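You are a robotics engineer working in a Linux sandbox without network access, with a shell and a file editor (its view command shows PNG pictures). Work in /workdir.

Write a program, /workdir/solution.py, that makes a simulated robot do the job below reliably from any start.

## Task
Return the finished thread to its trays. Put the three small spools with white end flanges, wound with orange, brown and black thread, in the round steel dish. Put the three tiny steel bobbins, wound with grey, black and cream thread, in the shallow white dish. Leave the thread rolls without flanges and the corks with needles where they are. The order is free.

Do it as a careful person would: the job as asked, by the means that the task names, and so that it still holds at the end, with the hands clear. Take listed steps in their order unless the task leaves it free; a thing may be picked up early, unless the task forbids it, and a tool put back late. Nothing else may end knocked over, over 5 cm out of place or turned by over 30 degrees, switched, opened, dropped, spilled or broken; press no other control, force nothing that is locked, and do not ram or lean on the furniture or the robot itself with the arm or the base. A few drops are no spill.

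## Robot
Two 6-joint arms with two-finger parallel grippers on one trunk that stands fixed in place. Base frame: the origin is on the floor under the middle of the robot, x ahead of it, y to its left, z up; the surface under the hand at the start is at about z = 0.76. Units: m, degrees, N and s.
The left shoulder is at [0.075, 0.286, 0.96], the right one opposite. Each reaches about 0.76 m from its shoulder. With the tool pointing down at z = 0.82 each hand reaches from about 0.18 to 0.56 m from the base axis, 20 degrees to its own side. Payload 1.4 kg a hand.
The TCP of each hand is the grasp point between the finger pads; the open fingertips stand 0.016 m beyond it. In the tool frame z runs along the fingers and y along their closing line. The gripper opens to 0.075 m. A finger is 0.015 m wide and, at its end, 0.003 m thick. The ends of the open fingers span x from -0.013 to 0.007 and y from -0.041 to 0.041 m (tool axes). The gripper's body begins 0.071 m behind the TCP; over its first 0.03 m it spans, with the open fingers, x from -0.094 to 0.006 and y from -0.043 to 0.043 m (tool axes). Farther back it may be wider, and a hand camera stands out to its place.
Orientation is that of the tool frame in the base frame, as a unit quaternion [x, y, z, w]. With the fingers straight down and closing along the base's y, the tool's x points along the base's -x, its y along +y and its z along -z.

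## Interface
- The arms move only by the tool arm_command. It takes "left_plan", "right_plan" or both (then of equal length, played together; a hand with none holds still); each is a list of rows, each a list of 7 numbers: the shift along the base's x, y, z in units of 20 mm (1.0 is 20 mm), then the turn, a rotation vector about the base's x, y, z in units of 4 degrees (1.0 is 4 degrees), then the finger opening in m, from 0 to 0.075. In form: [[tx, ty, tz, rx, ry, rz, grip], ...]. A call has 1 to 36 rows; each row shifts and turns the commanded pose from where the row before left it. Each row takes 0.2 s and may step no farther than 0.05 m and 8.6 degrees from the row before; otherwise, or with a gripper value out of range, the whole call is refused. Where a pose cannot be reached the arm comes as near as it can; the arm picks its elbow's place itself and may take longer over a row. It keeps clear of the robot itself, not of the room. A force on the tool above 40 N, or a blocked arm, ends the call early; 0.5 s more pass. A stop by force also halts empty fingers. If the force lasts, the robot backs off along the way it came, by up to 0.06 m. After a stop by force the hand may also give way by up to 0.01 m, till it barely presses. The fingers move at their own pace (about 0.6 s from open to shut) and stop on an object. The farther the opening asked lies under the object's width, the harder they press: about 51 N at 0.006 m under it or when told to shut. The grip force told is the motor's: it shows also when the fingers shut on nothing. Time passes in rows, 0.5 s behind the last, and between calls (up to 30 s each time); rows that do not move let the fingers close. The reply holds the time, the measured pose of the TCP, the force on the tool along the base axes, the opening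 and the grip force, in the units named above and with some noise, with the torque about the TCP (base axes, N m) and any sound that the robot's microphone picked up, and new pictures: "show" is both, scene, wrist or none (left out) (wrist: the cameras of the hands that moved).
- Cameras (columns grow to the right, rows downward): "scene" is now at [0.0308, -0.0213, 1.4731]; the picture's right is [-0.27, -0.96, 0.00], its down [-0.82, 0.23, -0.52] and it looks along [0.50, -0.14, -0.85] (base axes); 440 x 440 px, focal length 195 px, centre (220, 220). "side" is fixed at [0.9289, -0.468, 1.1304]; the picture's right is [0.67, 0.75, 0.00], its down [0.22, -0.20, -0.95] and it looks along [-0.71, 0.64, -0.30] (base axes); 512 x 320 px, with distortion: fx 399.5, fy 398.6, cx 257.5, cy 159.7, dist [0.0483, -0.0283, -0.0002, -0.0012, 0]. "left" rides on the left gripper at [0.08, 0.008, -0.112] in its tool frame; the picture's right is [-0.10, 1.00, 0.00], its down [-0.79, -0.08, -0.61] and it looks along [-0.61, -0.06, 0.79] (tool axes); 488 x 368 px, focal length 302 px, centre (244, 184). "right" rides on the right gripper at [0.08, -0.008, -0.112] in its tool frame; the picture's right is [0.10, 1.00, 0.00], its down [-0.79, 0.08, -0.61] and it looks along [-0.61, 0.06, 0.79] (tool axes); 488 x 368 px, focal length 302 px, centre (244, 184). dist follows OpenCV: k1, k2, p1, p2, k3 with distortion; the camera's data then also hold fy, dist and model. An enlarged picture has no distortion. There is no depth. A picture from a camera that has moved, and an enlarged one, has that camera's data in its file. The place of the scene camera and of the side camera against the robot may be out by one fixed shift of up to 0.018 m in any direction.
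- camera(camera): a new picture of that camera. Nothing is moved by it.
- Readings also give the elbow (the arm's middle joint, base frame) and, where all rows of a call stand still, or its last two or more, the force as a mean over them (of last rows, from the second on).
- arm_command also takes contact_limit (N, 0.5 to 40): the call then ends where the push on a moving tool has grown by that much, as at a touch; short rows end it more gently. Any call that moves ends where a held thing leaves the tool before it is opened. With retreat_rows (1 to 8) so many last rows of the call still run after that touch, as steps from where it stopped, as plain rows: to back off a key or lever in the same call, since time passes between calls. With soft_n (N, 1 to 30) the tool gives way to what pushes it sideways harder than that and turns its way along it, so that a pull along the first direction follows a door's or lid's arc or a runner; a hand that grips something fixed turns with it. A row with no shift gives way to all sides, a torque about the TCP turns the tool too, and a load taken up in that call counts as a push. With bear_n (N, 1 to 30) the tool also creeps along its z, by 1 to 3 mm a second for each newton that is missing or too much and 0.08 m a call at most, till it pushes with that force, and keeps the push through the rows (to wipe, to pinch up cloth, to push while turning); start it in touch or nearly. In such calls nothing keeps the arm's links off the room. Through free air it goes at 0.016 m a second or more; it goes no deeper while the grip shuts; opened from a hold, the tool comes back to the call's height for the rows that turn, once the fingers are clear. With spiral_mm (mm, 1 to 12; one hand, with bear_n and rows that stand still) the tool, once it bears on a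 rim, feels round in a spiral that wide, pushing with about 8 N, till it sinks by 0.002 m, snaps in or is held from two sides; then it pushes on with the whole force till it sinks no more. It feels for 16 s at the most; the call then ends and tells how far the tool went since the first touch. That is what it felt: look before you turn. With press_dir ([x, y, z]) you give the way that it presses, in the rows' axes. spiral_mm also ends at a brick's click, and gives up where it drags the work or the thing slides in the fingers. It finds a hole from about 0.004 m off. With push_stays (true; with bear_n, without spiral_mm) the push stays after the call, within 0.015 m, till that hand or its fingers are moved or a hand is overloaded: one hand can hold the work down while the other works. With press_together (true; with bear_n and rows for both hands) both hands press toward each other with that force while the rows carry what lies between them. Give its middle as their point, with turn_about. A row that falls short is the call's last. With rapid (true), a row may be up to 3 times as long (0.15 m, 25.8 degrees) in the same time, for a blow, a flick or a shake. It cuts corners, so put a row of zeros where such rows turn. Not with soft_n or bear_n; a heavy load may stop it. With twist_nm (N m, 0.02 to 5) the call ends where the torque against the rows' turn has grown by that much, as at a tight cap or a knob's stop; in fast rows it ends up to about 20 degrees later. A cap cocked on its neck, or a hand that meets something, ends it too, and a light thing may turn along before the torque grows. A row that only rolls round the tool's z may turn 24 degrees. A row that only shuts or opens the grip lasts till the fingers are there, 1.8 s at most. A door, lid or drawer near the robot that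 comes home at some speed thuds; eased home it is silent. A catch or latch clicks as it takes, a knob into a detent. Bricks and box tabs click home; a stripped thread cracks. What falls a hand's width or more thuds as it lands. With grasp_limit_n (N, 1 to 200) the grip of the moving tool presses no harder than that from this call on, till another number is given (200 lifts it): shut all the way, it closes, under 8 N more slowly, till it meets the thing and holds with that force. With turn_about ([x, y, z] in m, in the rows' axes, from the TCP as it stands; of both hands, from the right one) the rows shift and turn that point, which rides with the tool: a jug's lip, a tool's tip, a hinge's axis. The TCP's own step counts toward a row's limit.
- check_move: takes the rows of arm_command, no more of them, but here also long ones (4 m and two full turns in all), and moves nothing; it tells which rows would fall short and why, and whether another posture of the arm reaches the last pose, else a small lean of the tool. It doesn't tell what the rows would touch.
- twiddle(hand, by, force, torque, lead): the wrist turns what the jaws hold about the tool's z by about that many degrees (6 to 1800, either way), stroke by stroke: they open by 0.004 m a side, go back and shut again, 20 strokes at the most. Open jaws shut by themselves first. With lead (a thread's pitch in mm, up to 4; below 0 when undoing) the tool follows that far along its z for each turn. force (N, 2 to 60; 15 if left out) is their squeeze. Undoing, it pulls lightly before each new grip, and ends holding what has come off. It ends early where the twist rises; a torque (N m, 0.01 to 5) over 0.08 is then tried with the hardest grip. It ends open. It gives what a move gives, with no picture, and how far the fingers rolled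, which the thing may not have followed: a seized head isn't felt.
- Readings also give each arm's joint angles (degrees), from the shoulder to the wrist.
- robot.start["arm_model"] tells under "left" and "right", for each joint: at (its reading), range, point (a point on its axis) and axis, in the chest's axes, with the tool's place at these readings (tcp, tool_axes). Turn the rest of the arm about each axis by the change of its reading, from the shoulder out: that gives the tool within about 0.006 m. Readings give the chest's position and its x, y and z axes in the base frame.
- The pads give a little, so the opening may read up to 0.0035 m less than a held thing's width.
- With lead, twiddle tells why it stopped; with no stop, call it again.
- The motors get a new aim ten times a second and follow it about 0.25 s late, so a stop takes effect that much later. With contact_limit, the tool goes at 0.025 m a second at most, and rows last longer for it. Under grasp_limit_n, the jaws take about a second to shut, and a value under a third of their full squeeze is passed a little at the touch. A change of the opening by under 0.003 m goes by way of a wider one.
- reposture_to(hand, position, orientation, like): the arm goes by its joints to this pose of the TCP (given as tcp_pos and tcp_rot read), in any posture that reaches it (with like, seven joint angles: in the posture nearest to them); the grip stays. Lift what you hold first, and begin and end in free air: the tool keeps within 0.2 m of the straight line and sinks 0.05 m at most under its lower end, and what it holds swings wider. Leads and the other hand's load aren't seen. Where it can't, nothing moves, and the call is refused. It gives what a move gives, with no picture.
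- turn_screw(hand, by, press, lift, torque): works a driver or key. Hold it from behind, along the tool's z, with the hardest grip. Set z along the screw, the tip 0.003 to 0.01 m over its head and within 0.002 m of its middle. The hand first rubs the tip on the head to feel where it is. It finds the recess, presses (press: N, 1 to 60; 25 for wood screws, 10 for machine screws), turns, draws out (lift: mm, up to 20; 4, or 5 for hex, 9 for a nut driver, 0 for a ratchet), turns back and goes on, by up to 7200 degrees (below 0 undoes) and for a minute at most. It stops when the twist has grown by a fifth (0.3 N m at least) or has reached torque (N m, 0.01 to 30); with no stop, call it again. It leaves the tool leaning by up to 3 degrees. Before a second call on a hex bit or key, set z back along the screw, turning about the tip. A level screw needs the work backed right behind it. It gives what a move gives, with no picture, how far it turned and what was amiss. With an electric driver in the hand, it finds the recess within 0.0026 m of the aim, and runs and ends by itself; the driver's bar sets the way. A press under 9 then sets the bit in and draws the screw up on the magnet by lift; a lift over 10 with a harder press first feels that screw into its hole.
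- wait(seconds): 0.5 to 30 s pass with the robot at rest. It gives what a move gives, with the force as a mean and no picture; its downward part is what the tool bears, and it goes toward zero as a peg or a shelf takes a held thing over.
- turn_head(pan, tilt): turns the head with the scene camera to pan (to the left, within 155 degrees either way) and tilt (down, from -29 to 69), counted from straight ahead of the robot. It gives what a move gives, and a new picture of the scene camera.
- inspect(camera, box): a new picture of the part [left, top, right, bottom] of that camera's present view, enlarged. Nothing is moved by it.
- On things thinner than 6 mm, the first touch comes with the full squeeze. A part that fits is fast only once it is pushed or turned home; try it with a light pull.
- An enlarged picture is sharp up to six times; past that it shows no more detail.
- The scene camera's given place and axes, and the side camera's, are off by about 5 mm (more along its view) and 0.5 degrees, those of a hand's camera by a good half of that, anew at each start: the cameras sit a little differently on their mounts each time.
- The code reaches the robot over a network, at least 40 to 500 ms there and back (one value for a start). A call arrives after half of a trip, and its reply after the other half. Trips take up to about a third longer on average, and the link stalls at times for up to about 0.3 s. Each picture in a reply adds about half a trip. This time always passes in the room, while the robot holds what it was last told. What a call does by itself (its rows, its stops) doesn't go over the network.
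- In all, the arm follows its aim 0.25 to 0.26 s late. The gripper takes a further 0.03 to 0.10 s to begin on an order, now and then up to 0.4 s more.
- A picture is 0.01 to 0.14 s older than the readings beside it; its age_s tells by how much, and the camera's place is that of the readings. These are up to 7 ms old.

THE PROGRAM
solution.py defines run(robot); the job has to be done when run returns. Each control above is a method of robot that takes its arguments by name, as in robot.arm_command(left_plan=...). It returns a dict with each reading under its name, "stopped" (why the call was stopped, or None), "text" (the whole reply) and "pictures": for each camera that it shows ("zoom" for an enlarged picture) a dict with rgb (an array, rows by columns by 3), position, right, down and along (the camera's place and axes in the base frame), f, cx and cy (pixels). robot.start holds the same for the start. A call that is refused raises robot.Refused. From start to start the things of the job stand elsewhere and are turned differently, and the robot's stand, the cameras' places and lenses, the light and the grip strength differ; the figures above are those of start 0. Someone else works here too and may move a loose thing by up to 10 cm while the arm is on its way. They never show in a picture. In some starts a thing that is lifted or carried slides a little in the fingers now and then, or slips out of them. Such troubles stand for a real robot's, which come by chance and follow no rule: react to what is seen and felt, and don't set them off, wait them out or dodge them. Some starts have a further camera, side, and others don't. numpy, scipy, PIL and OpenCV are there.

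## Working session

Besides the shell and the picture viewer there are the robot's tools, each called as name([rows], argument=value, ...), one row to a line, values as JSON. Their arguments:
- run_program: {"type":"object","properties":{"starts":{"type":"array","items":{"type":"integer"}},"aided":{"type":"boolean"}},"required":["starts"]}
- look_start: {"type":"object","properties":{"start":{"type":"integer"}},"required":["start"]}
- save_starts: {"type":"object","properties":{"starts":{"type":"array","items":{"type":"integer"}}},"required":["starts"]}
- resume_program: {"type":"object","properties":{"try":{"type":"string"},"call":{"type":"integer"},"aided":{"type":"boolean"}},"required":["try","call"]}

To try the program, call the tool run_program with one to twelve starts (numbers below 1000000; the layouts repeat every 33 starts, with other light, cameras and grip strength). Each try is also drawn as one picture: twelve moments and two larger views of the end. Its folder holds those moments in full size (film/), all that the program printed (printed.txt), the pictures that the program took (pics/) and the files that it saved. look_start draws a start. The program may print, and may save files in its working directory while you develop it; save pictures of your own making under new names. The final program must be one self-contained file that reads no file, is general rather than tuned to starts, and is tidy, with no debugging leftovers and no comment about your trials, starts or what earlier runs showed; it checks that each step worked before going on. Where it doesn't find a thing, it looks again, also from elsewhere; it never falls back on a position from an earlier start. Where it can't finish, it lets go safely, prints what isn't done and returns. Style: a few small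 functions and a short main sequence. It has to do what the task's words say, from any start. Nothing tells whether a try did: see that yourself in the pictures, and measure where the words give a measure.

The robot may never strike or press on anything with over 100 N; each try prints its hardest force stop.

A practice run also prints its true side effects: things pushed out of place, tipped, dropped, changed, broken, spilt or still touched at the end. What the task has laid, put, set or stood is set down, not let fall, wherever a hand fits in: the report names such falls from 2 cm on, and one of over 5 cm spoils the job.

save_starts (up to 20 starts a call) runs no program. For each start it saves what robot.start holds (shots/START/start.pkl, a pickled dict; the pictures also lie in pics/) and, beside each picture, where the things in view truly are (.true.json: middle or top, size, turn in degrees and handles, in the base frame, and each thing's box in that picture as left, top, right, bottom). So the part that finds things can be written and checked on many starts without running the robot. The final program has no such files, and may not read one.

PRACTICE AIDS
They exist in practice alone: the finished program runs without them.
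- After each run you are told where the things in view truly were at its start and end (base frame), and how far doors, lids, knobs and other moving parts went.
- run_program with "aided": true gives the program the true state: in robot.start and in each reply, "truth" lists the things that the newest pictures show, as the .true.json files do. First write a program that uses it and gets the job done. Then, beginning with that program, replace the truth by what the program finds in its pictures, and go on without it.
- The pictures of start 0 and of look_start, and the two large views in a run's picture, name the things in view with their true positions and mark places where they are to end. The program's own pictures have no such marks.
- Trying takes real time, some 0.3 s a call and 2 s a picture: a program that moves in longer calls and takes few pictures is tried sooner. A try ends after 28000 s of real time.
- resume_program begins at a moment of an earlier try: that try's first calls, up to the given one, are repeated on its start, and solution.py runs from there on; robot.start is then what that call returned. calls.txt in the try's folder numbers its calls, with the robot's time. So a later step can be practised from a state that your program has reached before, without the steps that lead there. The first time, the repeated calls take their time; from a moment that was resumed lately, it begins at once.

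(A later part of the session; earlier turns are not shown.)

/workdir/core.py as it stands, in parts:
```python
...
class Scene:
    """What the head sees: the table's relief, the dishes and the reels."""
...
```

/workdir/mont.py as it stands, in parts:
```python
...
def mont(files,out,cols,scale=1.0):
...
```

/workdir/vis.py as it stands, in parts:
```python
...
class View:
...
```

```bash
cd /workdir && ls && cat core.py
```

```text
core.py
dev.py
mont.py
pics
runs
shots
solution.py
start0
t1.py
t10.py
t11.py
t12.py
t13.py
t2.py
t3.py
t4.py
t5.py
t6.py
t7.py
t8.py
t9.py
v
vis.py
"""Put the flanged spools in the steel dish and the bobbins in the white dish.

Each round the head looks at the table from two sides, which gives a height map and the things on it.
One reel is then carried over; the hand finds its true place by matching its camera against that map.
"""
from dataclasses import dataclass, replace
from functools import cached_property

import cv2
import numpy as np
from scipy import ndimage
from scipy.optimize import least_squares
from scipy.spatial.transform import Rotation

TABLE = 0.76
UP = np.array([0.0, 0.0, 1.0])
DOWN = np.diag([-1.0, 1.0, -1.0])
PIXEL = 0.0008
VOXEL = 0.002
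MAP_CORNER = np.array([0.75, 0.38])
MAP_SHAPE = (740, 950)
FULL, NEAR, FAR = (0, 360), (-90, 90), (70, 290)
P = dict(s0=.6, s1=2, k=1, eps=.015, hp=1, s2=5, cb=1.0)

# A finger in tool axes, y counted from its pad: its edge as the hand's camera sees it,
# and its cross sections as (z, x of its back, thickness).
FINGER_EDGE = np.array([(6, 15.5, -31.4), (6, 7.6, -12.9), (6, 2.3, 15.1),
                        (4.9, 0.4, 16), (-7.5, 0.4, 16), (-36.1, 0.4, -24.3)]) / 1000
FINGER_SECTIONS = np.array([(-62, -94, 22), (-47, -94, 22), (-32, -48, 16), (-13, -28, 8), (16, -7.5, 3)]) / 1000


class Trouble(Exception):
    """A step did not work."""


# ---------------------------------------------------------------- geometry

def frame(rotation=np.eye(3), position=(0, 0, 0)):
    pose = np.eye(4)
    pose[:3, :3], pose[:3, 3] = rotation, position
    return pose


def twist(values):
    """The frame for a rotation vector followed by a shift."""
    return frame(Rotation.from_rotvec(values[:3]).as_matrix(), values[3:])


def norm(vector):
    return np.linalg.norm(vector, axis=-1)


def unit(vector):
    return vector / (norm(vector)[..., None] + 1e-12)


def segments(line):
    """The points of a line as pairs of segment ends."""
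    return np.repeat(line, 2, axis=0)[1:-1]


def best_of(score, spread, tries=300, rounds=8):
    """The values, within about spread of zero, that score best. score takes many rows of values at once."""
    rng = np.random.default_rng(0)
    elite = np.zeros((1, len(spread)))
    for step in np.geomspace(1, 0.04, rounds):
        values = np.r_[elite, rng.choice(elite, tries) + step * rng.normal(0, spread, (tries, len(spread)))]
        scores = score(values)
        elite = values[np.argsort(-scores)[:tries // 25]]
    return elite[0], scores.max()


# ---------------------------------------------------------------- the things

@dataclass(frozen=True)
class Kind:
    """A round thing. rings are its edges as (radius, place along the axis, arc in sight);
    a reel has the radius of its thread, a dish the (radius, height) of its floor."""
    name: str
    radius: float
    length: float
    rings: tuple
    thread: float = 0.0
    floor: tuple = ()

    @cached_property
    def strokes(self):
        lines = []
        for radius, place, arc in self.rings:
            turn = np.radians(np.linspace(*arc, 3 + int(np.ptp(arc) * radius ** 0.5 * 0.9)))
            lines.append(np.c_[radius * np.cos(turn), radius * np.sin(turn), np.full(len(turn), place)])
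        for y in (-self.thread, self.thread) if self.thread else ():
            lines.append(np.linspace([0, y, -0.4 * self.length], [0, y, 0.3 * self.length], 2 + int(self.length / 0.004)))
        return np.concatenate([segments(line) for line in lines])


SPOOL = Kind("spool", 0.017, 0.0495, thread=0.0158, rings=(
    (0.0163, 0.0247, FULL), (0.0035, 0.0247, FULL), (0.0166, 0.0195, NEAR), (0.015, -0.020, NEAR), (0.0167, -0.0241, NEAR)))
BOBBIN = Kind("bobbin", 0.0104, 0.011, thread=0.009, rings=(
    (0.0103, 0.0053, FULL), (0.0027, 0.0053, FULL), (0.0104, -0.005, NEAR)))
STEEL_DISH = Kind("steel dish", 0.074, 0.042, floor=(0.062, 0.003), rings=((0.074, 0.020, FULL),))
WHITE_DISH = Kind("white dish", 0.055, 0.024, floor=(0.030, 0.005), rings=((0.0545, 0.0115, FULL), (0.0305, -0.005, FAR)))
HOME = {SPOOL: STEEL_DISH, BOBBIN: WHITE_DISH}


@dataclass(eq=False)
class Thing:
    kind: Kind
    centre: np.ndarray
    axis: np.ndarray
    score: float = 0.0

    def outline(self, eye):
        """Segments along the edges that show from eye."""
        sight = eye - self.centre
        axis = self.axis * np.copysign(1, np.sum(self.axis * sight, axis=-1, keepdims=True))
        aside = unit(np.cross(axis, sight))
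        return self.centre[..., None, :] + self.kind.strokes @ np.stack([np.cross(aside, axis), aside, axis], axis=-2)

    def extent(self, direction):
        """How far the thing reaches from its centre in a direction."""
        along = np.abs(np.sum(self.axis * direction, axis=-1)).clip(0, 1)
        return along * self.kind.length / 2 + np.sqrt(1 - along ** 2) * self.kind.radius

    def covers(self, points, margin):
        along = (points - self.centre) @ self.axis
        across = norm(points - self.centre - along[..., None] * self.axis)
        return (np.abs(along) < self.kind.length / 2 + margin) & (across < self.kind.radius + margin)

    def surface(self, step):
        """Points all over a reel, or over the inside of a dish."""
        radius, half = self.kind.radius, self.kind.length / 2
        profile = [(0, -half), (radius, -half), (radius, half), (0, half)]
        if self.kind.floor:
            floor = np.array(self.kind.floor) - [0, half]
            profile = [floor, (radius - 0.002, half), (radius, half)]
        rings = []
        for r, z in subdivided(np.array(profile), step):
            turn = np.linspace(0, 2 * np.pi, int(2 * np.pi * r / step) + 1, endpoint=False)
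            rings.append(np.c_[np.full(len(turn), z), r * np.cos(turn), r * np.sin(turn)])
        return self.centre + np.concatenate(rings) @ [self.axis, *np.linalg.svd([self.axis])[2][1:]]


def subdivided(line, step):
    parts = [np.linspace(a, b, int(norm(b - a) / step) + 1, endpoint=False) for a, b in zip(line, line[1:])]
    return np.concatenate(parts + [line[-1:]])


# ---------------------------------------------------------------- pictures

def blur(image, sigma):
    return cv2.GaussianBlur(image, (0, 0), sigma)


def sample(image, pixels):
    grid = np.float32(pixels - 0.5).reshape(-1, pixels.shape[-2], 2)
    return cv2.remap(image, grid, None, cv2.INTER_CUBIC).reshape(pixels.shape[:-1] + image.shape[2:])


def texture(rgb):
    """Fine detail at even contrast, whatever the exposure."""
    grey = np.log(rgb.mean(axis=2, dtype=np.float32) + 20)
    detail = blur(grey, 0.8) - blur(grey, 3)
    return detail / np.sqrt(blur(detail ** 2, 3) + 0.015 ** 2)


@dataclass
class View:
    rgb: np.ndarray
    pose: np.ndarray
    f: float
    centre: np.ndarray

    @staticmethod
    def of(picture):
        axes = np.column_stack([picture["right"], picture["down"], picture["along"]])
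        return View(picture["rgb"], frame(axes, picture["position"]), picture["f"], np.array([picture["cx"], picture["cy"]]))

    @property
    def eye(self):
        return self.pose[:3, 3]

    @cached_property
    def edges(self):
        """Sharp edges by their doubled angle, so that it does not matter which side is the lighter."""
        image = blur(np.log(np.float32(self.rgb) + 40), P['s0'])
        gx, gy = cv2.Scharr(image, -1, 1, 0) / 32, cv2.Scharr(image, -1, 0, 1) / 32
        power = (gx ** 2 + gy ** 2).mean(axis=2)
        field = np.dstack([(gy ** 2 - gx ** 2).mean(axis=2), (-2 * gx * gy).mean(axis=2)])
        field /= (power + P['k'] * blur(power, P['s1']) + P['eps'] ** 2)[..., None] / 2
        return field - P['hp'] * blur(field, P['s2'])

    def moved(self, change):
        return replace(self, pose=change @ self.pose)

    def project(self, points):
        local = (points - self.eye) @ self.pose[:3, :3]
        return local[..., :2] / np.maximum(local[..., 2:], 0.005) * self.f + self.centre

    def at_height(self, pixels, z):
        rays = (pixels - self.centre) / self.f @ self.pose[:3, :2].T + self.pose[:3, 2]
        return self.eye + rays * ((z - self.eye[2]) / rays[..., 2])[..., None]

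    def drawn(self, strokes):
        """Where segments lie in the picture, and their doubled directions weighted by length."""
        ends = self.project(strokes)
        first, last = ends[..., 0::2, :], ends[..., 1::2, :]
        dx, dy = np.moveaxis(last - first, -1, 0)
        length = np.sqrt(dx * dx + dy * dy) + 1e-9
        weight = 1 / (length * length.sum(axis=-1, keepdims=True))
        return (first + last) / 2, np.stack([(dx * dx - dy * dy) * weight, 2 * dx * dy * weight], axis=-1)

    def agreement(self, strokes):
        pixels, directions = self.drawn(strokes)
        return (sample(self.edges, pixels) * directions).sum(axis=(-1, -2))


def top_view(tiles):
    """Join pictures taken from one place into one that looks straight down on the table."""
    eye = tiles[0].eye
    top = View(None, frame([[0, -1, 0], [-1, 0, 0], [0, 0, -1]], eye),
               (eye[2] - TABLE) / PIXEL, (MAP_CORNER - eye[:2])[::-1] / PIXEL)
    corners = np.float32([[200, 200], [700, 200], [700, 600], [200, 600]])
    total = np.zeros(MAP_SHAPE + (4,), np.float32)
    for tile in tiles:
        seen = np.float32(tile.project(top.at_height(corners, TABLE)))
        warp = cv2.getPerspectiveTransform(seen - 0.5, corners - 0.5)
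        fade = np.sqrt(np.outer(*map(np.hanning, tile.rgb.shape[:2])))[..., None]
        total += cv2.warpPerspective(np.float32(np.dstack([tile.rgb * fade, fade])), warp, MAP_SHAPE[::-1], flags=cv2.INTER_CUBIC)
    top.rgb = np.uint8(np.clip(total[..., :3] / np.maximum(total[..., 3:], 0.001), 0, 255))
    return top


def height_map(tops):
    """Height over the table for each pixel of the first view, and how well the views agree there."""
    first, second = (texture(top.rgb) for top in tops)
    heights = np.arange(-0.010, 0.090, 0.002, dtype=np.float32)
    baseline = (tops[0].eye - tops[1].eye)[1::-1] / PIXEL
    matches = np.empty((len(heights),) + MAP_SHAPE, np.float32)
    for layer, height in zip(matches, heights):
        shift = baseline * height / (tops[0].eye[2] - TABLE - height)
        other = cv2.warpAffine(second, np.c_[np.eye(2), shift], MAP_SHAPE[::-1], flags=cv2.INTER_LANCZOS4)
        match = blur(first * other, 2.5) / (blur(first ** 2 + other ** 2, 2.5) / 2 + 0.1)
        layer[:] = (2 * match + blur(match, 8)) / 3
    best = matches.max(axis=0)
    return cv2.medianBlur(heights[matches.argmax(axis=0)], 5), np.minimum(best, best - matches.mean(axis=0) + 0.2)


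# ---------------------------------------------------------------- finding things

def resting(kind, xy):
    """The ways in which a thing can rest on the table at xy."""
    turns = np.radians(np.arange(0, 180, 7.5)) if kind.thread else []
    lying = [Thing(kind, np.r_[xy, TABLE + kind.radius], np.array([np.cos(t), np.sin(t), 0])) for t in turns]
    return lying + [Thing(kind, np.r_[xy, TABLE + kind.length / 2], UP)]


def stencil(thing, view, pad):
    pixels, directions = view.drawn(thing.outline(view.eye))
    cols, rows = np.rint(pixels - view.project(thing.centre) + pad).astype(int).T
    image = np.zeros((2 * pad + 1, 2 * pad + 1, 2), np.float32)
    np.add.at(image, (rows, cols), directions)
    image = blur(image, P['cb'])
    return image / np.linalg.norm(image)


def candidates(kind, top, count, allowed=np.ones(MAP_SHAPE), block=190):
    """The places in a top view that look most like the outline of this kind."""
    pad = int((kind.radius + kind.length / 2) / PIXEL) + 12
    edges = np.pad(top.edges, ((pad, pad), (pad, pad), (0, 0)))
    found = []
    for row in range(0, MAP_SHAPE[0], block):
        for col in range(0, MAP_SHAPE[1], block):
            window = edges[row:row + block + 2 * pad, col:col + block + 2 * pad]
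            poses = resting(kind, top.at_height(np.array([col, row]) + block / 2, TABLE)[:2])
            scores = np.array([cv2.matchTemplate(window, stencil(pose, top, pad), cv2.TM_CCORR) for pose in poses])
            best = scores.max(axis=0) * allowed[row:row + block, col:col + block]
            for r, c in np.argwhere((best == ndimage.maximum_filter(best, 11)) & (best > 0)):
                pose = poses[scores[:, r, c].argmax()]
                centre = top.at_height(np.array([col + c, row + r]) + 0.5, pose.centre[2])
                found.append(replace(pose, centre=centre, score=best[r, c]))
    return sorted(found, key=lambda thing: -thing.score)[:count]


def fitted(thing, views, shift=0.0015, depth=0.002, tries=200):
    """The thing shifted and turned till its outline lies best on the edges in the views."""
    axes = np.array([[1, 0, 0], [0, 1, 0], unit(views[0].eye - thing.centre)])

    def varied(x):
        return replace(thing, centre=thing.centre + x[..., :3] @ axes, axis=unit(thing.axis + x[..., 3:]))

    def score(x):
        return np.mean([view.agreement(varied(x).outline(view.eye)) for view in views], axis=0) - (0.1 * x[:, 2] / depth) ** 2

    turn = 0.1 if thing.kind.thread else 0
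    best, value = best_of(score, [shift, shift, depth, turn, turn, turn / 2], tries)
    return replace(varied(best), score=value)


def find_dish(kind, tops, depth=0.0002):
    dish = max((fitted(guess, tops, 0.002, depth, 500) for guess in candidates(kind, tops[0], 4)), key=lambda thing: thing.score)
    if dish.score < 0.25:
        raise Trouble(f"the {kind.name} is not in sight")
    return dish


def align_pair(tops, pans):
    """Corrections for both head poses, from the error of the mount that makes matching rays meet."""
    sift = cv2.SIFT_create(3000)
    images = [np.uint8(np.clip(128 + 50 * texture(top.rgb), 0, 255)) for top in tops]
    (keys_a, looks_a), (keys_b, looks_b) = (sift.detectAndCompute(image, None) for image in images)
    good = [m for m, other in cv2.BFMatcher().knnMatch(looks_a, looks_b, 2) if m.distance < 0.7 * other.distance]
    pixels = np.array([(keys_a[m.queryIdx].pt, keys_b[m.trainIdx].pt) for m in good]) + 0.5
    pixels = pixels[norm(pixels[:, 0] - pixels[:, 1]) < 80]
    heads = [twist([0, 0, np.radians(pan), *top.eye]) for top, pan in zip(tops, pans)]

    def corrections(mount):
        return [head @ twist([*mount[:2], 0, *mount[2:], 0]) @ np.linalg.inv(head) for head in heads]

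    def misses(mount):
        a, b = (tops[i].moved(change).at_height(pixels[:, i], TABLE) for i, change in enumerate(corrections(mount)))
        gap = (a - b) / PIXEL
        return np.r_[gap[:, 0], np.median(gap[:, 1]), mount / 0.05]

    mount = np.zeros(4)
    for loss in ("soft_l1", "cauchy"):
        mount = least_squares(misses, mount, loss=loss, f_scale=0.5, x_scale=0.01).x
    return corrections(mount)


def level_pair(tops):
    """Corrections that give the white dish its known size and stand it on the table."""
    centres = [find_dish(WHITE_DISH, [top], depth=0.02).centre for top in tops]
    z = np.mean(centres, axis=0)[2]
    sideways = [top.at_height(top.project(centre), z)[1] for top, centre in zip(tops, centres)]
    return [frame(position=[0, np.mean(sideways) - y, TABLE + WHITE_DISH.length / 2 - z]) for y in sideways]


class Scene:
    """What the head sees: the table's relief, the dishes and the reels."""

    def __init__(self, tops):
        self.tops = tops
        heights, self.trust = height_map(tops)
        self.raw = heights
        self.heights = heights.clip(0) * (self.trust > 0.45)
        pixels = np.dstack(np.indices(MAP_SHAPE)[::-1]) + 0.5
        self.points = tops[0].at_height(pixels, TABLE + self.heights)
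        self.flat = tops[0].at_height(pixels, TABLE + 0.015)

    @cached_property
    def landmarks(self):
        grey = np.log(self.tops[0].rgb.mean(axis=2, dtype=np.float32) + 40)
        corners = cv2.goodFeaturesToTrack(blur(grey, 1), 1500, 0.002, 9, mask=np.uint8(self.trust > 0.55), blockSize=9)
        return corners[:, 0].astype(int)

    def sightings(self, view, clear, ground, shrink, half, reach):
        """Landmarks of the map and the pixels where the view shows them, sought within reach of where they should be."""
        pixels = np.float32(view.project(ground[::shrink, ::shrink]))
        usable = sample(clear, pixels) > 0.9
        seen = texture(sample(blur(view.rgb, 0.4 * shrink), pixels)) * usable
        known = texture(blur(self.tops[0].rgb, 0.4 * shrink)[::shrink, ::shrink])
        points, spots = [], []
        for col, row in self.landmarks // shrink:
            if usable[row, col]:
                patch, window = (cv2.getRectSubPix(image, (2 * size + 1,) * 2, (float(col), float(row)))
                                 for image, size in ((known, half), (seen, half + reach)))
                scores = cv2.matchTemplate(window, patch, cv2.TM_CCORR) / np.sum(patch ** 2)
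                _, best, _, at = cv2.minMaxLoc(scores)
                if best > 0.35:
                    points.append(self.points[row * shrink, col * shrink])
                    spots.append(np.add(at, (col, row)) - reach + 0.5)
        if len(points) < 12:
            raise Trouble("the hand's camera does not know this place")
        return np.array(points), np.float64(sample(pixels, np.array(spots)))

    def located(self, view, clear, stages):
        for ground, shrink, half, reach, tolerance in stages:
            points, pixels = self.sightings(view, clear, getattr(self, ground), shrink, half, reach)
            view, count = resected(view, points, pixels, tolerance)
            self.info.append((count, len(points)))
        return view


def resected(view, points, pixels, tolerance):
    """The view placed so that as many of the points as possible fall on their pixels."""
    local = (points - view.eye) @ view.pose[:3, :3]
    ok, turn, shift, kept = cv2.solvePnPRansac(local, (pixels - view.centre) / view.f, np.eye(3), None, iterationsCount=3000,
                                               reprojectionError=tolerance / view.f, confidence=0.9999, flags=cv2.SOLVEPNP_AP3P)
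    if not ok or len(kept) < 10:
        raise Trouble("the hand's camera does not know this place")

    def placed(x):
        return replace(view, pose=view.pose @ twist(x))

    def misses(x, kept):
        return np.r_[(placed(x).project(points[kept]) - pixels[kept]).ravel(), x[:3] / 0.1, x[3:] / 0.02]

    x = least_squares(misses, np.zeros(6), args=(kept.ravel(),), x_scale=0.01).x
    x = least_squares(misses, x, args=(slice(None),), loss="cauchy", f_scale=tolerance / 3, x_scale=0.01).x
    return placed(x), np.sum(norm(placed(x).project(points) - pixels) < tolerance)


def gripper_parts(opening, step=0.005):
    """Points over the two fingers, the body and the camera, in tool axes."""
    z = np.arange(0.016, -0.062, -step)
    back, thickness = (np.interp(z, FINGER_SECTIONS[:, 0], FINGER_SECTIONS[:, i]) for i in (1, 2))
    finger = np.concatenate([subdivided(np.array([(0.006, 0, h), (0.006, t, h), (b, t, h), (b, 0, h), (0.006, 0, h)]), step + t / 2)[1:]
                             for h, b, t in zip(z, back, thickness)]) + [0, opening / 2, 0]
    body = np.mgrid[-0.094:0.006:5j, -0.05:0.05:5j, -0.11:-0.058:3j].reshape(3, -1).T
    camera = np.mgrid[0.072:0.108:3j, -0.022:0.022:3j, -0.14:-0.107:3j].reshape(3, -1).T
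    return finger, finger * [1, -1, 1], body, camera
```

```bash
cd /workdir && cat solution.py && cat t13.py && cat dev.py mont.py && ls runs runs/005_start8* v
```

```text
import numpy as np, pickle, time
from scipy.spatial.transform import Rotation as Rot
LOG=[]
def rec(tag,r):
    LOG.append((tag,r)); return r
DOWN=Rot.from_quat([0,1,0,0])
def proj(p,X):
    c=(np.array(X)-p['position'])@np.array([p['right'],p['down'],p['along']]).T
    return c[...,:2]/c[...,2:]*p['f']+[p['cx'],p['cy']]
def run(robot):
    r=rec('start',robot.start)
    for h,s in(('left',1),('right',-1)):
        rec('fing'+h,(r,robot.inspect(camera=h,box=[122,100,366,284])))
        for pos in([0.3,s*0.27,1.0],[0.22,s*0.46,1.0]):
            R=Rot.from_euler('z',s*30,degrees=True)*DOWN
            r=robot.reposture_to(hand=h,position=pos,orientation=list(R.as_quat()))
            rec('fing'+h,(r,robot.inspect(camera=h,box=[122,100,366,284])))
    G=np.array([[x,y,.76] for x in np.linspace(.17,.73,20) for y in np.linspace(-.36,.36,25)])
    T={}
    for pan in (-40,40):
        p=rec('head',robot.turn_head(pan=pan,tilt=58))['pictures']['scene']
        uv=proj(p,G);uv=uv[((uv>0)&(uv<440)).all(1)];s=int(440*p['f']/950);o=uv.min(0).astype(int)
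        cells,n=np.unique((uv-o)//(s-2),axis=0,return_counts=True)
        for c in cells[n>4]:
            a=np.minimum(o+c*(s-2),440-s)
            r=rec('tile%d'%pan,robot.inspect(camera='scene',box=[int(v) for v in(*a,*(a+s))]))
            for t in r['truth']:T[(t['name'],tuple(t['centre']))]=t
    get=lambda n:sorted(np.array(k[1]).tolist() for k in T if k[0]==n)
    sp,bo,wd,sd=get('thread spool'),get('bobbin'),get('button dish')[0],get('bobbin dish')[0]
    def visit(h,c,yaw,tilt,zs,g):
        az=np.arctan2(c[1]-(.3 if h=='left' else -.3),c[0]-.06)
        for t in range(tilt,60,6):
            R=Rot.from_rotvec(np.radians(t)*np.array([np.sin(az),-np.cos(az),0]))*Rot.from_euler('z',yaw,degrees=True)*DOWN
            try: robot.reposture_to(hand=h,position=[c[0],c[1],.93],orientation=list(R.as_quat()));break
            except robot.Refused: pass
        else: return
        z=.93
        for z2 in zs+[.93]:
            r=robot.arm_command(**{h+'_plan':[[0,0,(z2-z)/.02/4,0,0,0,g]]*4});z=z2
            if z<.93:rec('hover',(h,c,t,r,robot.camera(camera=h)))
    try:
        visit('right',bo[0],0,0,[.87,.835],.036)
        visit('right',bo[1],105,0,[.87,.835],.026)
        visit('right',bo[2],-86,0,[.87,.835],.026)
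        visit('right',sp[0],-6,6,[.87,.835],.048)
        visit('right',sp[2],-6,20,[.88,.85],.048)
        visit('right',wd,100,20,[.88,.85],.011)
        robot.reposture_to(hand='right',position=[.22,-.46,1],orientation=[0,1,0,0])
        visit('left',sp[1],-6,10,[.88,.85],.048)
        visit('left',sd,-6,10,[.88,.85],.034)
    finally: pickle.dump(LOG,open('log.pkl','wb'))
from core import *
import pickle,time,sys
from mont import mont
np.set_printoptions(precision=1,suppress=True,linewidth=170)
KIND={'thread spool':SPOOL,'bobbin':BOBBIN,'bobbin dish':STEEL_DISH,'button dish':WHITE_DISH}
def truth_things(T):
    o=[]
    for t in T:
        if t['name'] in KIND:
            y=np.radians(t['yaw']+90);k=KIND[t['name']]
            c=np.array(t['centre']);lying=t['tilt']>45
            c[2]=TABLE+(k.radius if lying else k.length/2)
            th=Thing(k,c,np.array([np.cos(y),np.sin(y),0]) if lying else UP);th.L=t['size'][2];o.append(th)
    return o
def tool(r,h): return frame(Rotation.from_quat(r[h+'_tcp_rot']).as_matrix(),r[h+'_tcp_pos'])
def draw(v,things,sc=2):
    im=cv2.resize(v.rgb[...,::-1],None,fx=sc,fy=sc,interpolation=cv2.INTER_CUBIC)
    for t in things:
        for p in v.drawn(t.outline(v.eye))[0]: cv2.circle(im,tuple(int(x) for x in p*sc),1,(0,255,0),-1)
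        if t.score:cv2.putText(im,'%.2f'%t.score,tuple(int(x) for x in v.project(t.centre)*sc+[25,0]),0,.5,(0,255,255),1)
    return im
if __name__=='__main__':
  OUT=[]
  for s in (8,14,15,19,20,23,27,30):
    tops,T=pickle.load(open(f'v/gt{s}.pkl','rb'));sc=Scene([View(*t) for t in tops]);TH=truth_things(T)
    L=pickle.load(open(f'runs/005_start{s}/log.pkl','rb'))
    for i,(h,c,tilt,r,pic) in enumerate([r for t,r in L if t=='hover']):
        v=View.of(pic['pictures'][h]);Tl=tool(r,h);clear=np.ones(v.rgb.shape[:2],np.float32)
        for part in gripper_parts(r[h+'_gripper_width'])[:3]:
            cv2.fillConvexPoly(clear,cv2.convexHull(np.int32(v.project(part@Tl[:3,:3].T+Tl[:3,3]))),0)
        clear=cv2.erode(clear,np.ones((15,15)))
        sc.info=[];t0=time.time()
        try: w=sc.located(v,clear,[('flat',2,10,35,8),('points',1,11,12,3),('points',1,9,4,2)])
        except Trouble: print(s,i,'FAIL',sc.info);continue
        t1=time.time()-t0
        E=w.pose@np.linalg.inv(v.pose);th=min(TH,key=lambda t:norm(t.centre-c));f=fitted(th,[w],.001,.004,400)
        OUT.append((s,i,(w.rgb,w.pose,w.f,w.centre),clear,T))
        if s in(8,27) or sc.info[-1][0]<40 or norm(f.centre-th.centre)>.004:
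          print(s,i,h[0],tilt,th.kind.name[:5],np.array(sc.info).ravel(),Rotation.from_matrix(E[:3,:3]).as_rotvec(degrees=True),((E@Tl-Tl)[:3,3])*1e3,'fit',(f.centre-th.centre)*1e3,round(f.score,2),round(t1,1))
  pickle.dump(OUT,open('v/wrist.pkl','wb'))
import numpy as np, pickle, cv2
from scipy.spatial.transform import Rotation as Rot
from scipy.optimize import least_squares
np.set_printoptions(precision=4,suppress=True,linewidth=170)
def camR(p): return np.array([p['right'],p['down'],p['along']]).T
def proj(p,X,R=None,t=None):
    R=camR(p) if R is None else R; t=p['position'] if t is None else t
    c=(X-t)@R
    return c[...,:2]/c[...,2:]*p['f']+[p['cx'],p['cy']]
def thing_pts(t):
    c=np.array(t['centre']); a=np.linspace(0,2*np.pi,90)
    n=t['name']
    if n in('thread spool','bobbin'):
        r=t['size'][0]/2 if n=='thread spool' else 0.0104;L=t['size'][2]/2
        if t['tilt']>45:
            y=np.radians(t['yaw']+90); ax=np.array([np.cos(y),np.sin(y),0]); u=np.array([0,0,1.])
        else: ax=np.array([0,0,1.]);u=np.array([1.,0,0])
        v=np.cross(ax,u); ring=r*(np.cos(a)[:,None]*u+np.sin(a)[:,None]*v)
        return np.vstack([c+ring+L*ax,c+ring-L*ax])
    if n=='button dish':
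        ring=np.c_[np.cos(a),np.sin(a),0*a]
        return np.vstack([c+ring*.055+[0,0,.012],c+ring*.032-[0,0,.012]])
def true_cam(p,things):
    H,W=p['rgb'].shape[:2]
    obs=[(thing_pts(t),np.array(t['box'],float)) for t in things if 'box' in t and thing_pts(t) is not None]
    R0=camR(p);t0=p['position']
    def res(x):
        R=Rot.from_rotvec(x[:3]).as_matrix()@R0;o=[]
        for X,b in obs:
            uv=proj(p,X,R,t0+x[3:]); e=np.r_[uv.min(0),uv.max(0)]-b
            ok=(b>1)&(b<[W-1,H-1,W-1,H-1])
            if ok.all():o.append(e)
        return np.concatenate(o+[x[:3]/0.2,x[3:]/0.05])
    s=least_squares(res,np.zeros(6),loss='cauchy',f_scale=1.5,x_scale=[.01]*3+[.002]*3)
    return s.x,s.fun
import cv2,sys,numpy as np
def mont(files,out,cols,scale=1.0):
    ims=[cv2.imread(f) if isinstance(f,str) else f for f in files]
    ims=[cv2.resize(i,None,fx=scale,fy=scale,interpolation=cv2.INTER_CUBIC if scale>1 else cv2.INTER_AREA) for i in ims]
    h=max(i.shape[0] for i in ims);w=max(i.shape[1] for i in ims)
    rows=(len(ims)+cols-1)//cols
    M=np.zeros((rows*h,cols*w,3),np.uint8)
    for k,i in enumerate(ims):
        M[k//cols*h:k//cols*h+i.shape[0],k%cols*w:k%cols*w+i.shape[1]]=i
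    cv2.imwrite(out,M)
if __name__=='__main__':
    mont(sys.argv[4:],sys.argv[1],int(sys.argv[2]),float(sys.argv[3]))
runs:
003_start0
004_start1
005_start14
005_start15
005_start19
005_start20
005_start23
005_start27
005_start30
005_start8

runs/005_start8:
calls.txt
film
film.png
log.pkl
pics
printed.txt
solution.py

v:
a.png
b.png
gt14.pkl
gt15.pkl
gt19.pkl
gt20.pkl
gt23.pkl
gt27.pkl
gt30.pkl
gt8.pkl
tops14.pkl
tops15.pkl
tops19.pkl
tops20.pkl
tops23.pkl
tops27.pkl
tops30.pkl
tops8.pkl
wrist.pkl
```

View /workdir/start0/pics/000_scene.png

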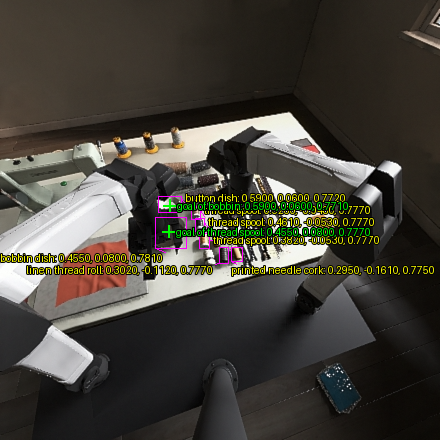

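```bash
cd /workdir && cat > t14.py <<'E'
from t13 import *
s=int(sys.argv[1])
tops,T=pickle.load(open(f'v/gt{s}.pkl','rb'));sc=Scene([View(*t) for t in tops])
im=sc.tops[0].rgb[...,::-1]
h=cv2.applyColorMap(np.uint8(np.clip((sc.heights+.004)/.06*255,0,255)),cv2.COLORMAP_TURBO)
h[sc.trust<.45]=0
mont([im[:,150:],h[:,150:]],'v/a.png',2)
for t in T: print(t['name'],np.round(t['centre'],3).tolist(),t['size'],t['yaw'],t['tilt'])
E
python t14.py 8; cat vis.py | head -150 | grep -n "def " ; cat runs/005_start8/calls.txt | head -30
```

```text
thread spool [0.282, -0.053, 0.777] [0.034, 0.034, 0.051] -96.0 90
bobbin dish [0.355, 0.08, 0.781] [0.15, 0.146, 0.042] -90.0 0
thread spool [0.426, -0.048, 0.777] [0.034, 0.034, 0.048] -94.0 90
thread spool [0.361, -0.053, 0.777] [0.034, 0.034, 0.049] -96.0 90
bobbin [0.427, -0.156, 0.77] [0.021, 0.021, 0.011] -86.0 90
button dish [0.49, 0.06, 0.772] [0.11, 0.11, 0.024] -90.0 0
bobbin [0.391, -0.154, 0.77] [0.021, 0.021, 0.011] -75.0 90
bobbin [0.307, -0.155, 0.766] [0.021, 0.021, 0.011] 146.0 0
17:def frame(rotation=np.eye(3), position=(0, 0, 0)):
23:def twist(values):
28:def apply(pose, points):
32:def blur(image, sigma):
36:def sample(image, pixels):
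42:def pixel_grid(shape):
46:def texture(rgb):
61:    def of(p):
66:    def eye(self):
70:    def edges(self):
79:    def moved(self, change):
82:    def project(self, points):
86:    def at_height(self, pixels, z):
91:def top_view(tiles):
108:def align_pair(tops, pans):
118:    def corrections(mount):
121:    def misses(mount):
147:    def strokes(self):
1 0.1 s inspect
2 1.6 s reposture_to
3 1.7 s inspect
4 3.2 s reposture_to
5 3.4 s inspect
6 3.6 s inspect
7 4.9 s reposture_to
8 5.1 s inspect
9 6.5 s reposture_to
10 6.7 s inspect
11 8.4 s turn_head
12 8.7 s inspect
13 9.0 s inspect
14 9.2 s inspect
15 9.5 s inspect
16 9.7 s inspect
17 10.0 s inspect
18 10.2 s inspect
19 10.5 s inspect
20 12.7 s turn_head
21 12.9 s inspect
22 13.2 s inspect
23 13.4 s inspect
24 13.7 s inspect
25 13.9 s inspect
26 14.2 s inspect
27 14.4 s inspect
28 14.7 s inspect
29 16.4 s reposture_to
30 17.9 s arm_commandTraceback (most recent call last):
  File "/workdir/t14.py", line 8, in <module>
    for t in T: print(t['name'],np.round(t['centre'],3).tolist(),t['size'],t['yaw'],t['tilt'])
                                                                 ~^^^^^^^^
KeyError: 'size'
```

View /workdir/v/a.png

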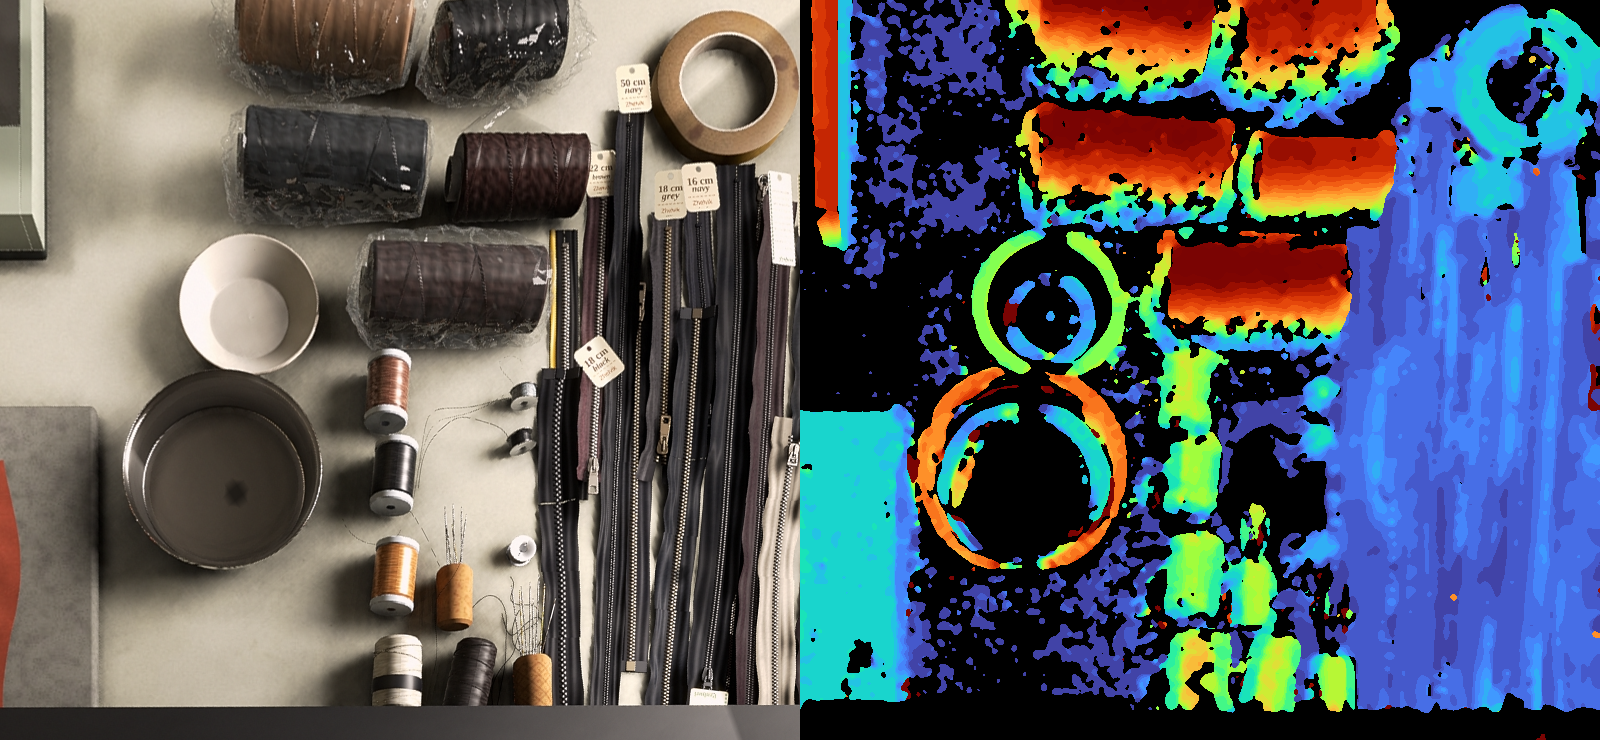

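```bash
cd /workdir && ls shots/0 shots/0/pics; cat > t15.py <<'E'
import json,glob,numpy as np,pickle
for s in range(33):
    T={}
    for f in glob.glob(f'shots/{s}/pics/*.true.json'):
        d=json.load(open(f))
        for t in (d if isinstance(d,list) else d['things']):
            if 'centre' in t:T[(t['name'],tuple(t['centre']))]=t
    g=lambda n:' '.join('(%d,%d,%d%s)'%(t['centre'][0]*1e3,t['centre'][1]*1e3,t.get('yaw',0),'' if t.get('tilt',0)>45 else 'U') for k,t in sorted(T.items()) if k[0]==n)
    print(s,'S',g('thread spool'),'B',g('bobbin'),'SD',g('bobbin dish'),'WD',g('button dish'))
st=pickle.load(open('shots/0/start.pkl','rb'))
print(st.keys());print(st['arm_model']['right'])
E
python t15.py
```

```text
shots/0:
pics
start.pkl

shots/0/pics:
000_left.json
000_left.png
000_left.true.json
000_right.json
000_right.png
000_right.true.json
000_scene.json
000_scene.png
000_scene.true.json
000_side.json
000_side.png
000_side.true.json
0 S (382,-53,-96) (461,-53,-96) (526,-48,-94) B (419,-139,147U) (491,-154,-75) (527,-156,-86) SD (455,80,-90U) WD (590,60,-90U)
1 S (332,47,-96) (411,47,-96) (476,52,-94) B (393,-28,-71U) (441,-54,-75) (477,-56,-86) SD (405,180,-90U) WD (540,160,-90U)
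2 S (282,-53,-96) (361,-53,-96) (426,-48,-94) B (309,-156,-48U) (391,-154,-75) (427,-156,-86) SD (355,80,-90U) WD (490,60,-90U)
3 S (282,47,-96) (361,47,-96) (426,52,-94) B (317,-36,160U) (391,-54,-75) (427,-56,-86) SD (355,180,-90U) WD (490,160,-90U)
4 S (332,-53,-96) (411,-53,-96) (476,-48,-94) B (406,-97,-100U) (441,-154,-75) (477,-156,-86) SD (405,80,-90U) WD (547,71,-90U)
5 S (382,-3,-96) (461,-3,-96) (526,2,-94) B (432,-82,-139U) (491,-104,-75) (527,-106,-86) SD (455,130,-90U) WD (590,110,-90U)
6 S (282,47,-96) (361,47,-96) (426,52,-94) B (360,-8,-54U) (391,-54,-75) (427,-56,-86) SD (355,180,-90U) WD (490,160,-90U)
7 S (332,-53,-96) (411,-53,-96) (476,-48,-94) B (378,-148,92U) (441,-154,-75) (477,-156,-86) SD (405,80,-90U) WD (540,60,-90U)
8 S (282,-53,-96) (361,-53,-96) (426,-48,-94) B (307,-155,146U) (391,-154,-75) (427,-156,-86) SD (355,80,-90U) WD (490,60,-90U)
9 S (332,-3,-96) (411,-3,-96) (476,2,-94) B (406,-79,-9U) (441,-104,-75) (477,-106,-86) SD (405,130,-90U) WD (540,110,-90U)
10 S (332,-3,-96) (411,-3,-96) (476,2,-94) B (377,-94,178U) (441,-104,-75) (477,-106,-86) SD (405,130,-90U) WD (540,110,-90U)
11 S (382,-3,-96) (461,-3,-96) (526,2,-94) B (451,-64,-164U) (491,-104,-75) (527,-106,-86) SD (455,130,-90U) WD (590,110,-90U)
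12 S (382,-53,-96) (461,-53,-96) (526,-48,-94) B (404,-155,98U) (491,-154,-75) (527,-156,-86) SD (455,80,-90U) WD (590,60,-90U)
13 S (332,-3,-96) (411,-3,-96) (476,2,-94) B (393,-100,-79U) (441,-104,-75) (477,-106,-86) SD (405,130,-90U) WD (540,110,-90U)
14 S (332,-53,-96) (411,-53,-96) (476,-48,-94) B (370,-153,-78U) (441,-154,-75) (477,-156,-86) SD (405,80,-90U) WD (540,60,-90U)
15 S (382,-53,-96) (461,-53,-96) (526,-48,-94) B (415,-140,-13U) (491,-154,-75) (527,-156,-86) SD (455,80,-90U) WD (590,60,-90U)
16 S (382,-3,-96) (461,-3,-96) (526,2,-94) B (446,-107,154U) (491,-104,-75) (527,-106,-86) SD (455,130,-90U) WD (590,110,-90U)
17 S (332,-3,-96) (411,-3,-96) (476,2,-94) B (366,-84,-24U) (441,-104,-75) (477,-106,-86) SD (405,130,-90U) WD (540,110,-90U)
18 S (282,-53,-96) (361,-53,-96) (426,-48,-94) B (334,-155,136U) (391,-154,-75) (427,-156,-86) SD (355,80,-90U) WD (490,60,-90U)
19 S (332,-3,-96) (411,-3,-96) (476,2,-94) B (387,-79,138U) (441,-104,-75) (477,-106,-86) SD (405,130,-90U) WD (540,110,-90U)
20 S (332,47,-96) (411,47,-96) (476,52,-94) B (409,-6,3U) (441,-54,-75) (477,-56,-86) SD (405,180,-90U) WD (540,160,-90U)
21 S (382,-3,-96) (461,-3,-96) (526,2,-94) B (423,-101,13U) (491,-104,-75) (527,-106,-86) SD (455,130,-90U) WD (590,110,-90U)
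22 S (382,-3,-96) (461,-3,-96) (526,2,-94) B (423,-87,-14U) (491,-104,-75) (527,-106,-86) SD (455,130,-90U) WD (590,110,-90U)
23 S (332,-3,-96) (411,-3,-96) (476,2,-94) B (372,-100,-96U) (441,-104,-75) (477,-106,-86) SD (405,130,-90U) WD (540,110,-90U)
24 S (332,47,-96) (411,47,-96) (476,52,-94) B (404,-32,49U) (441,-54,-75) (477,-56,-86) SD (405,180,-90U) WD (540,160,-90U)
25 S (282,-3,-96) (361,-3,-96) (426,2,-94) B (345,-109,-77U) (391,-104,-75) (427,-106,-86) SD (355,130,-90U) WD (490,110,-90U)
26 S (332,47,-96) (411,47,-96) (476,52,-94) B (398,-56,5U) (441,-54,-75) (477,-56,-86) SD (405,180,-90U) WD (540,160,-90U)
27 S (382,-3,-96) (461,-3,-96) (526,2,-94) B (451,-62,-109U) (491,-104,-75) (527,-106,-86) SD (455,130,-90U) WD (590,110,-90U)
28 S (282,-53,-96) (361,-53,-96) (426,-48,-94) B (322,-148,143U) (391,-154,-75) (427,-156,-86) SD (355,80,-90U) WD (490,60,-90U)
29 S (282,47,-96) (361,47,-96) (426,52,-94) B (319,-45,178U) (391,-54,-75) (427,-56,-86) SD (355,180,-90U) WD (490,160,-90U)
30 S (332,-3,-96) (411,-3,-96) (476,2,-94) B (378,-87,177U) (441,-104,-75) (477,-106,-86) SD (405,130,-90U) WD (540,110,-90U)
31 S (382,-3,-96) (461,-3,-96) (526,2,-94) B (413,-99,-136U) (491,-104,-75) (527,-106,-86) SD (455,130,-90U) WD (590,110,-90U)
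32 S (332,47,-96) (411,47,-96) (476,52,-94) B (386,-59,-85U) (441,-54,-75) (477,-56,-86) SD (405,180,-90U) WD (540,160,-90U)
dict_keys(['stopped', 'text', 'time_s', 'left_tcp_pos', 'left_tcp_rot', 'left_force', 'left_ft_torque', 'left_gripper_width', 'left_finger_force', 'left_joint angles', 'left_elbow', 'right_tcp_pos', 'right_tcp_rot', 'right_force', 'right_ft_torque', 'right_gripper_width', 'right_finger_force', 'right_joint angles', 'right_elbow', 'chest position', 'chest axes', 'head pan, tilt', 'pictures', 'arm_model'])
{'at': [26.53, 7.69, 0.0, 93.33, 78.8, 89.66, 26.48], 'range': [[-148.0, 173.0], [-88.0, 118.0], [0.0, 0.0], [2.0, 175.0], [-88.0, 88.0], [2.0, 178.0], [-118.0, 118.0]], 'point': [[0.06, -0.3, -0.0409], [0.0779, -0.291, 0.0], [0.0779, -0.291, 0.0], [0.1095, -0.2753, 0.2616], [0.3349, -0.1627, 0.2737], [0.3705, -0.145, 0.1998], [0.3351, -0.1624, 0.1644]], 'axis': [[0.0, 0.0, 1.0], [-0.4466, 0.8947, 0.0], [0.0, 0.0, 0.0], [-0.4466, 0.8947, 0.0], [-0.4466, 0.8947, 0.0], [-0.8947, -0.4466, -0.003], [0.0, 0.0067, -1.0]], 'slides': [False, False, False, False, False, False, False], 'tcp': [0.2911, -0.1616, 0.0334], 'tool_axes': [[-1.0, -0.0008, 0.0], [-0.0007, 1.0, 0.0067], [0.0, 0.0067, -1.0]]}
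```

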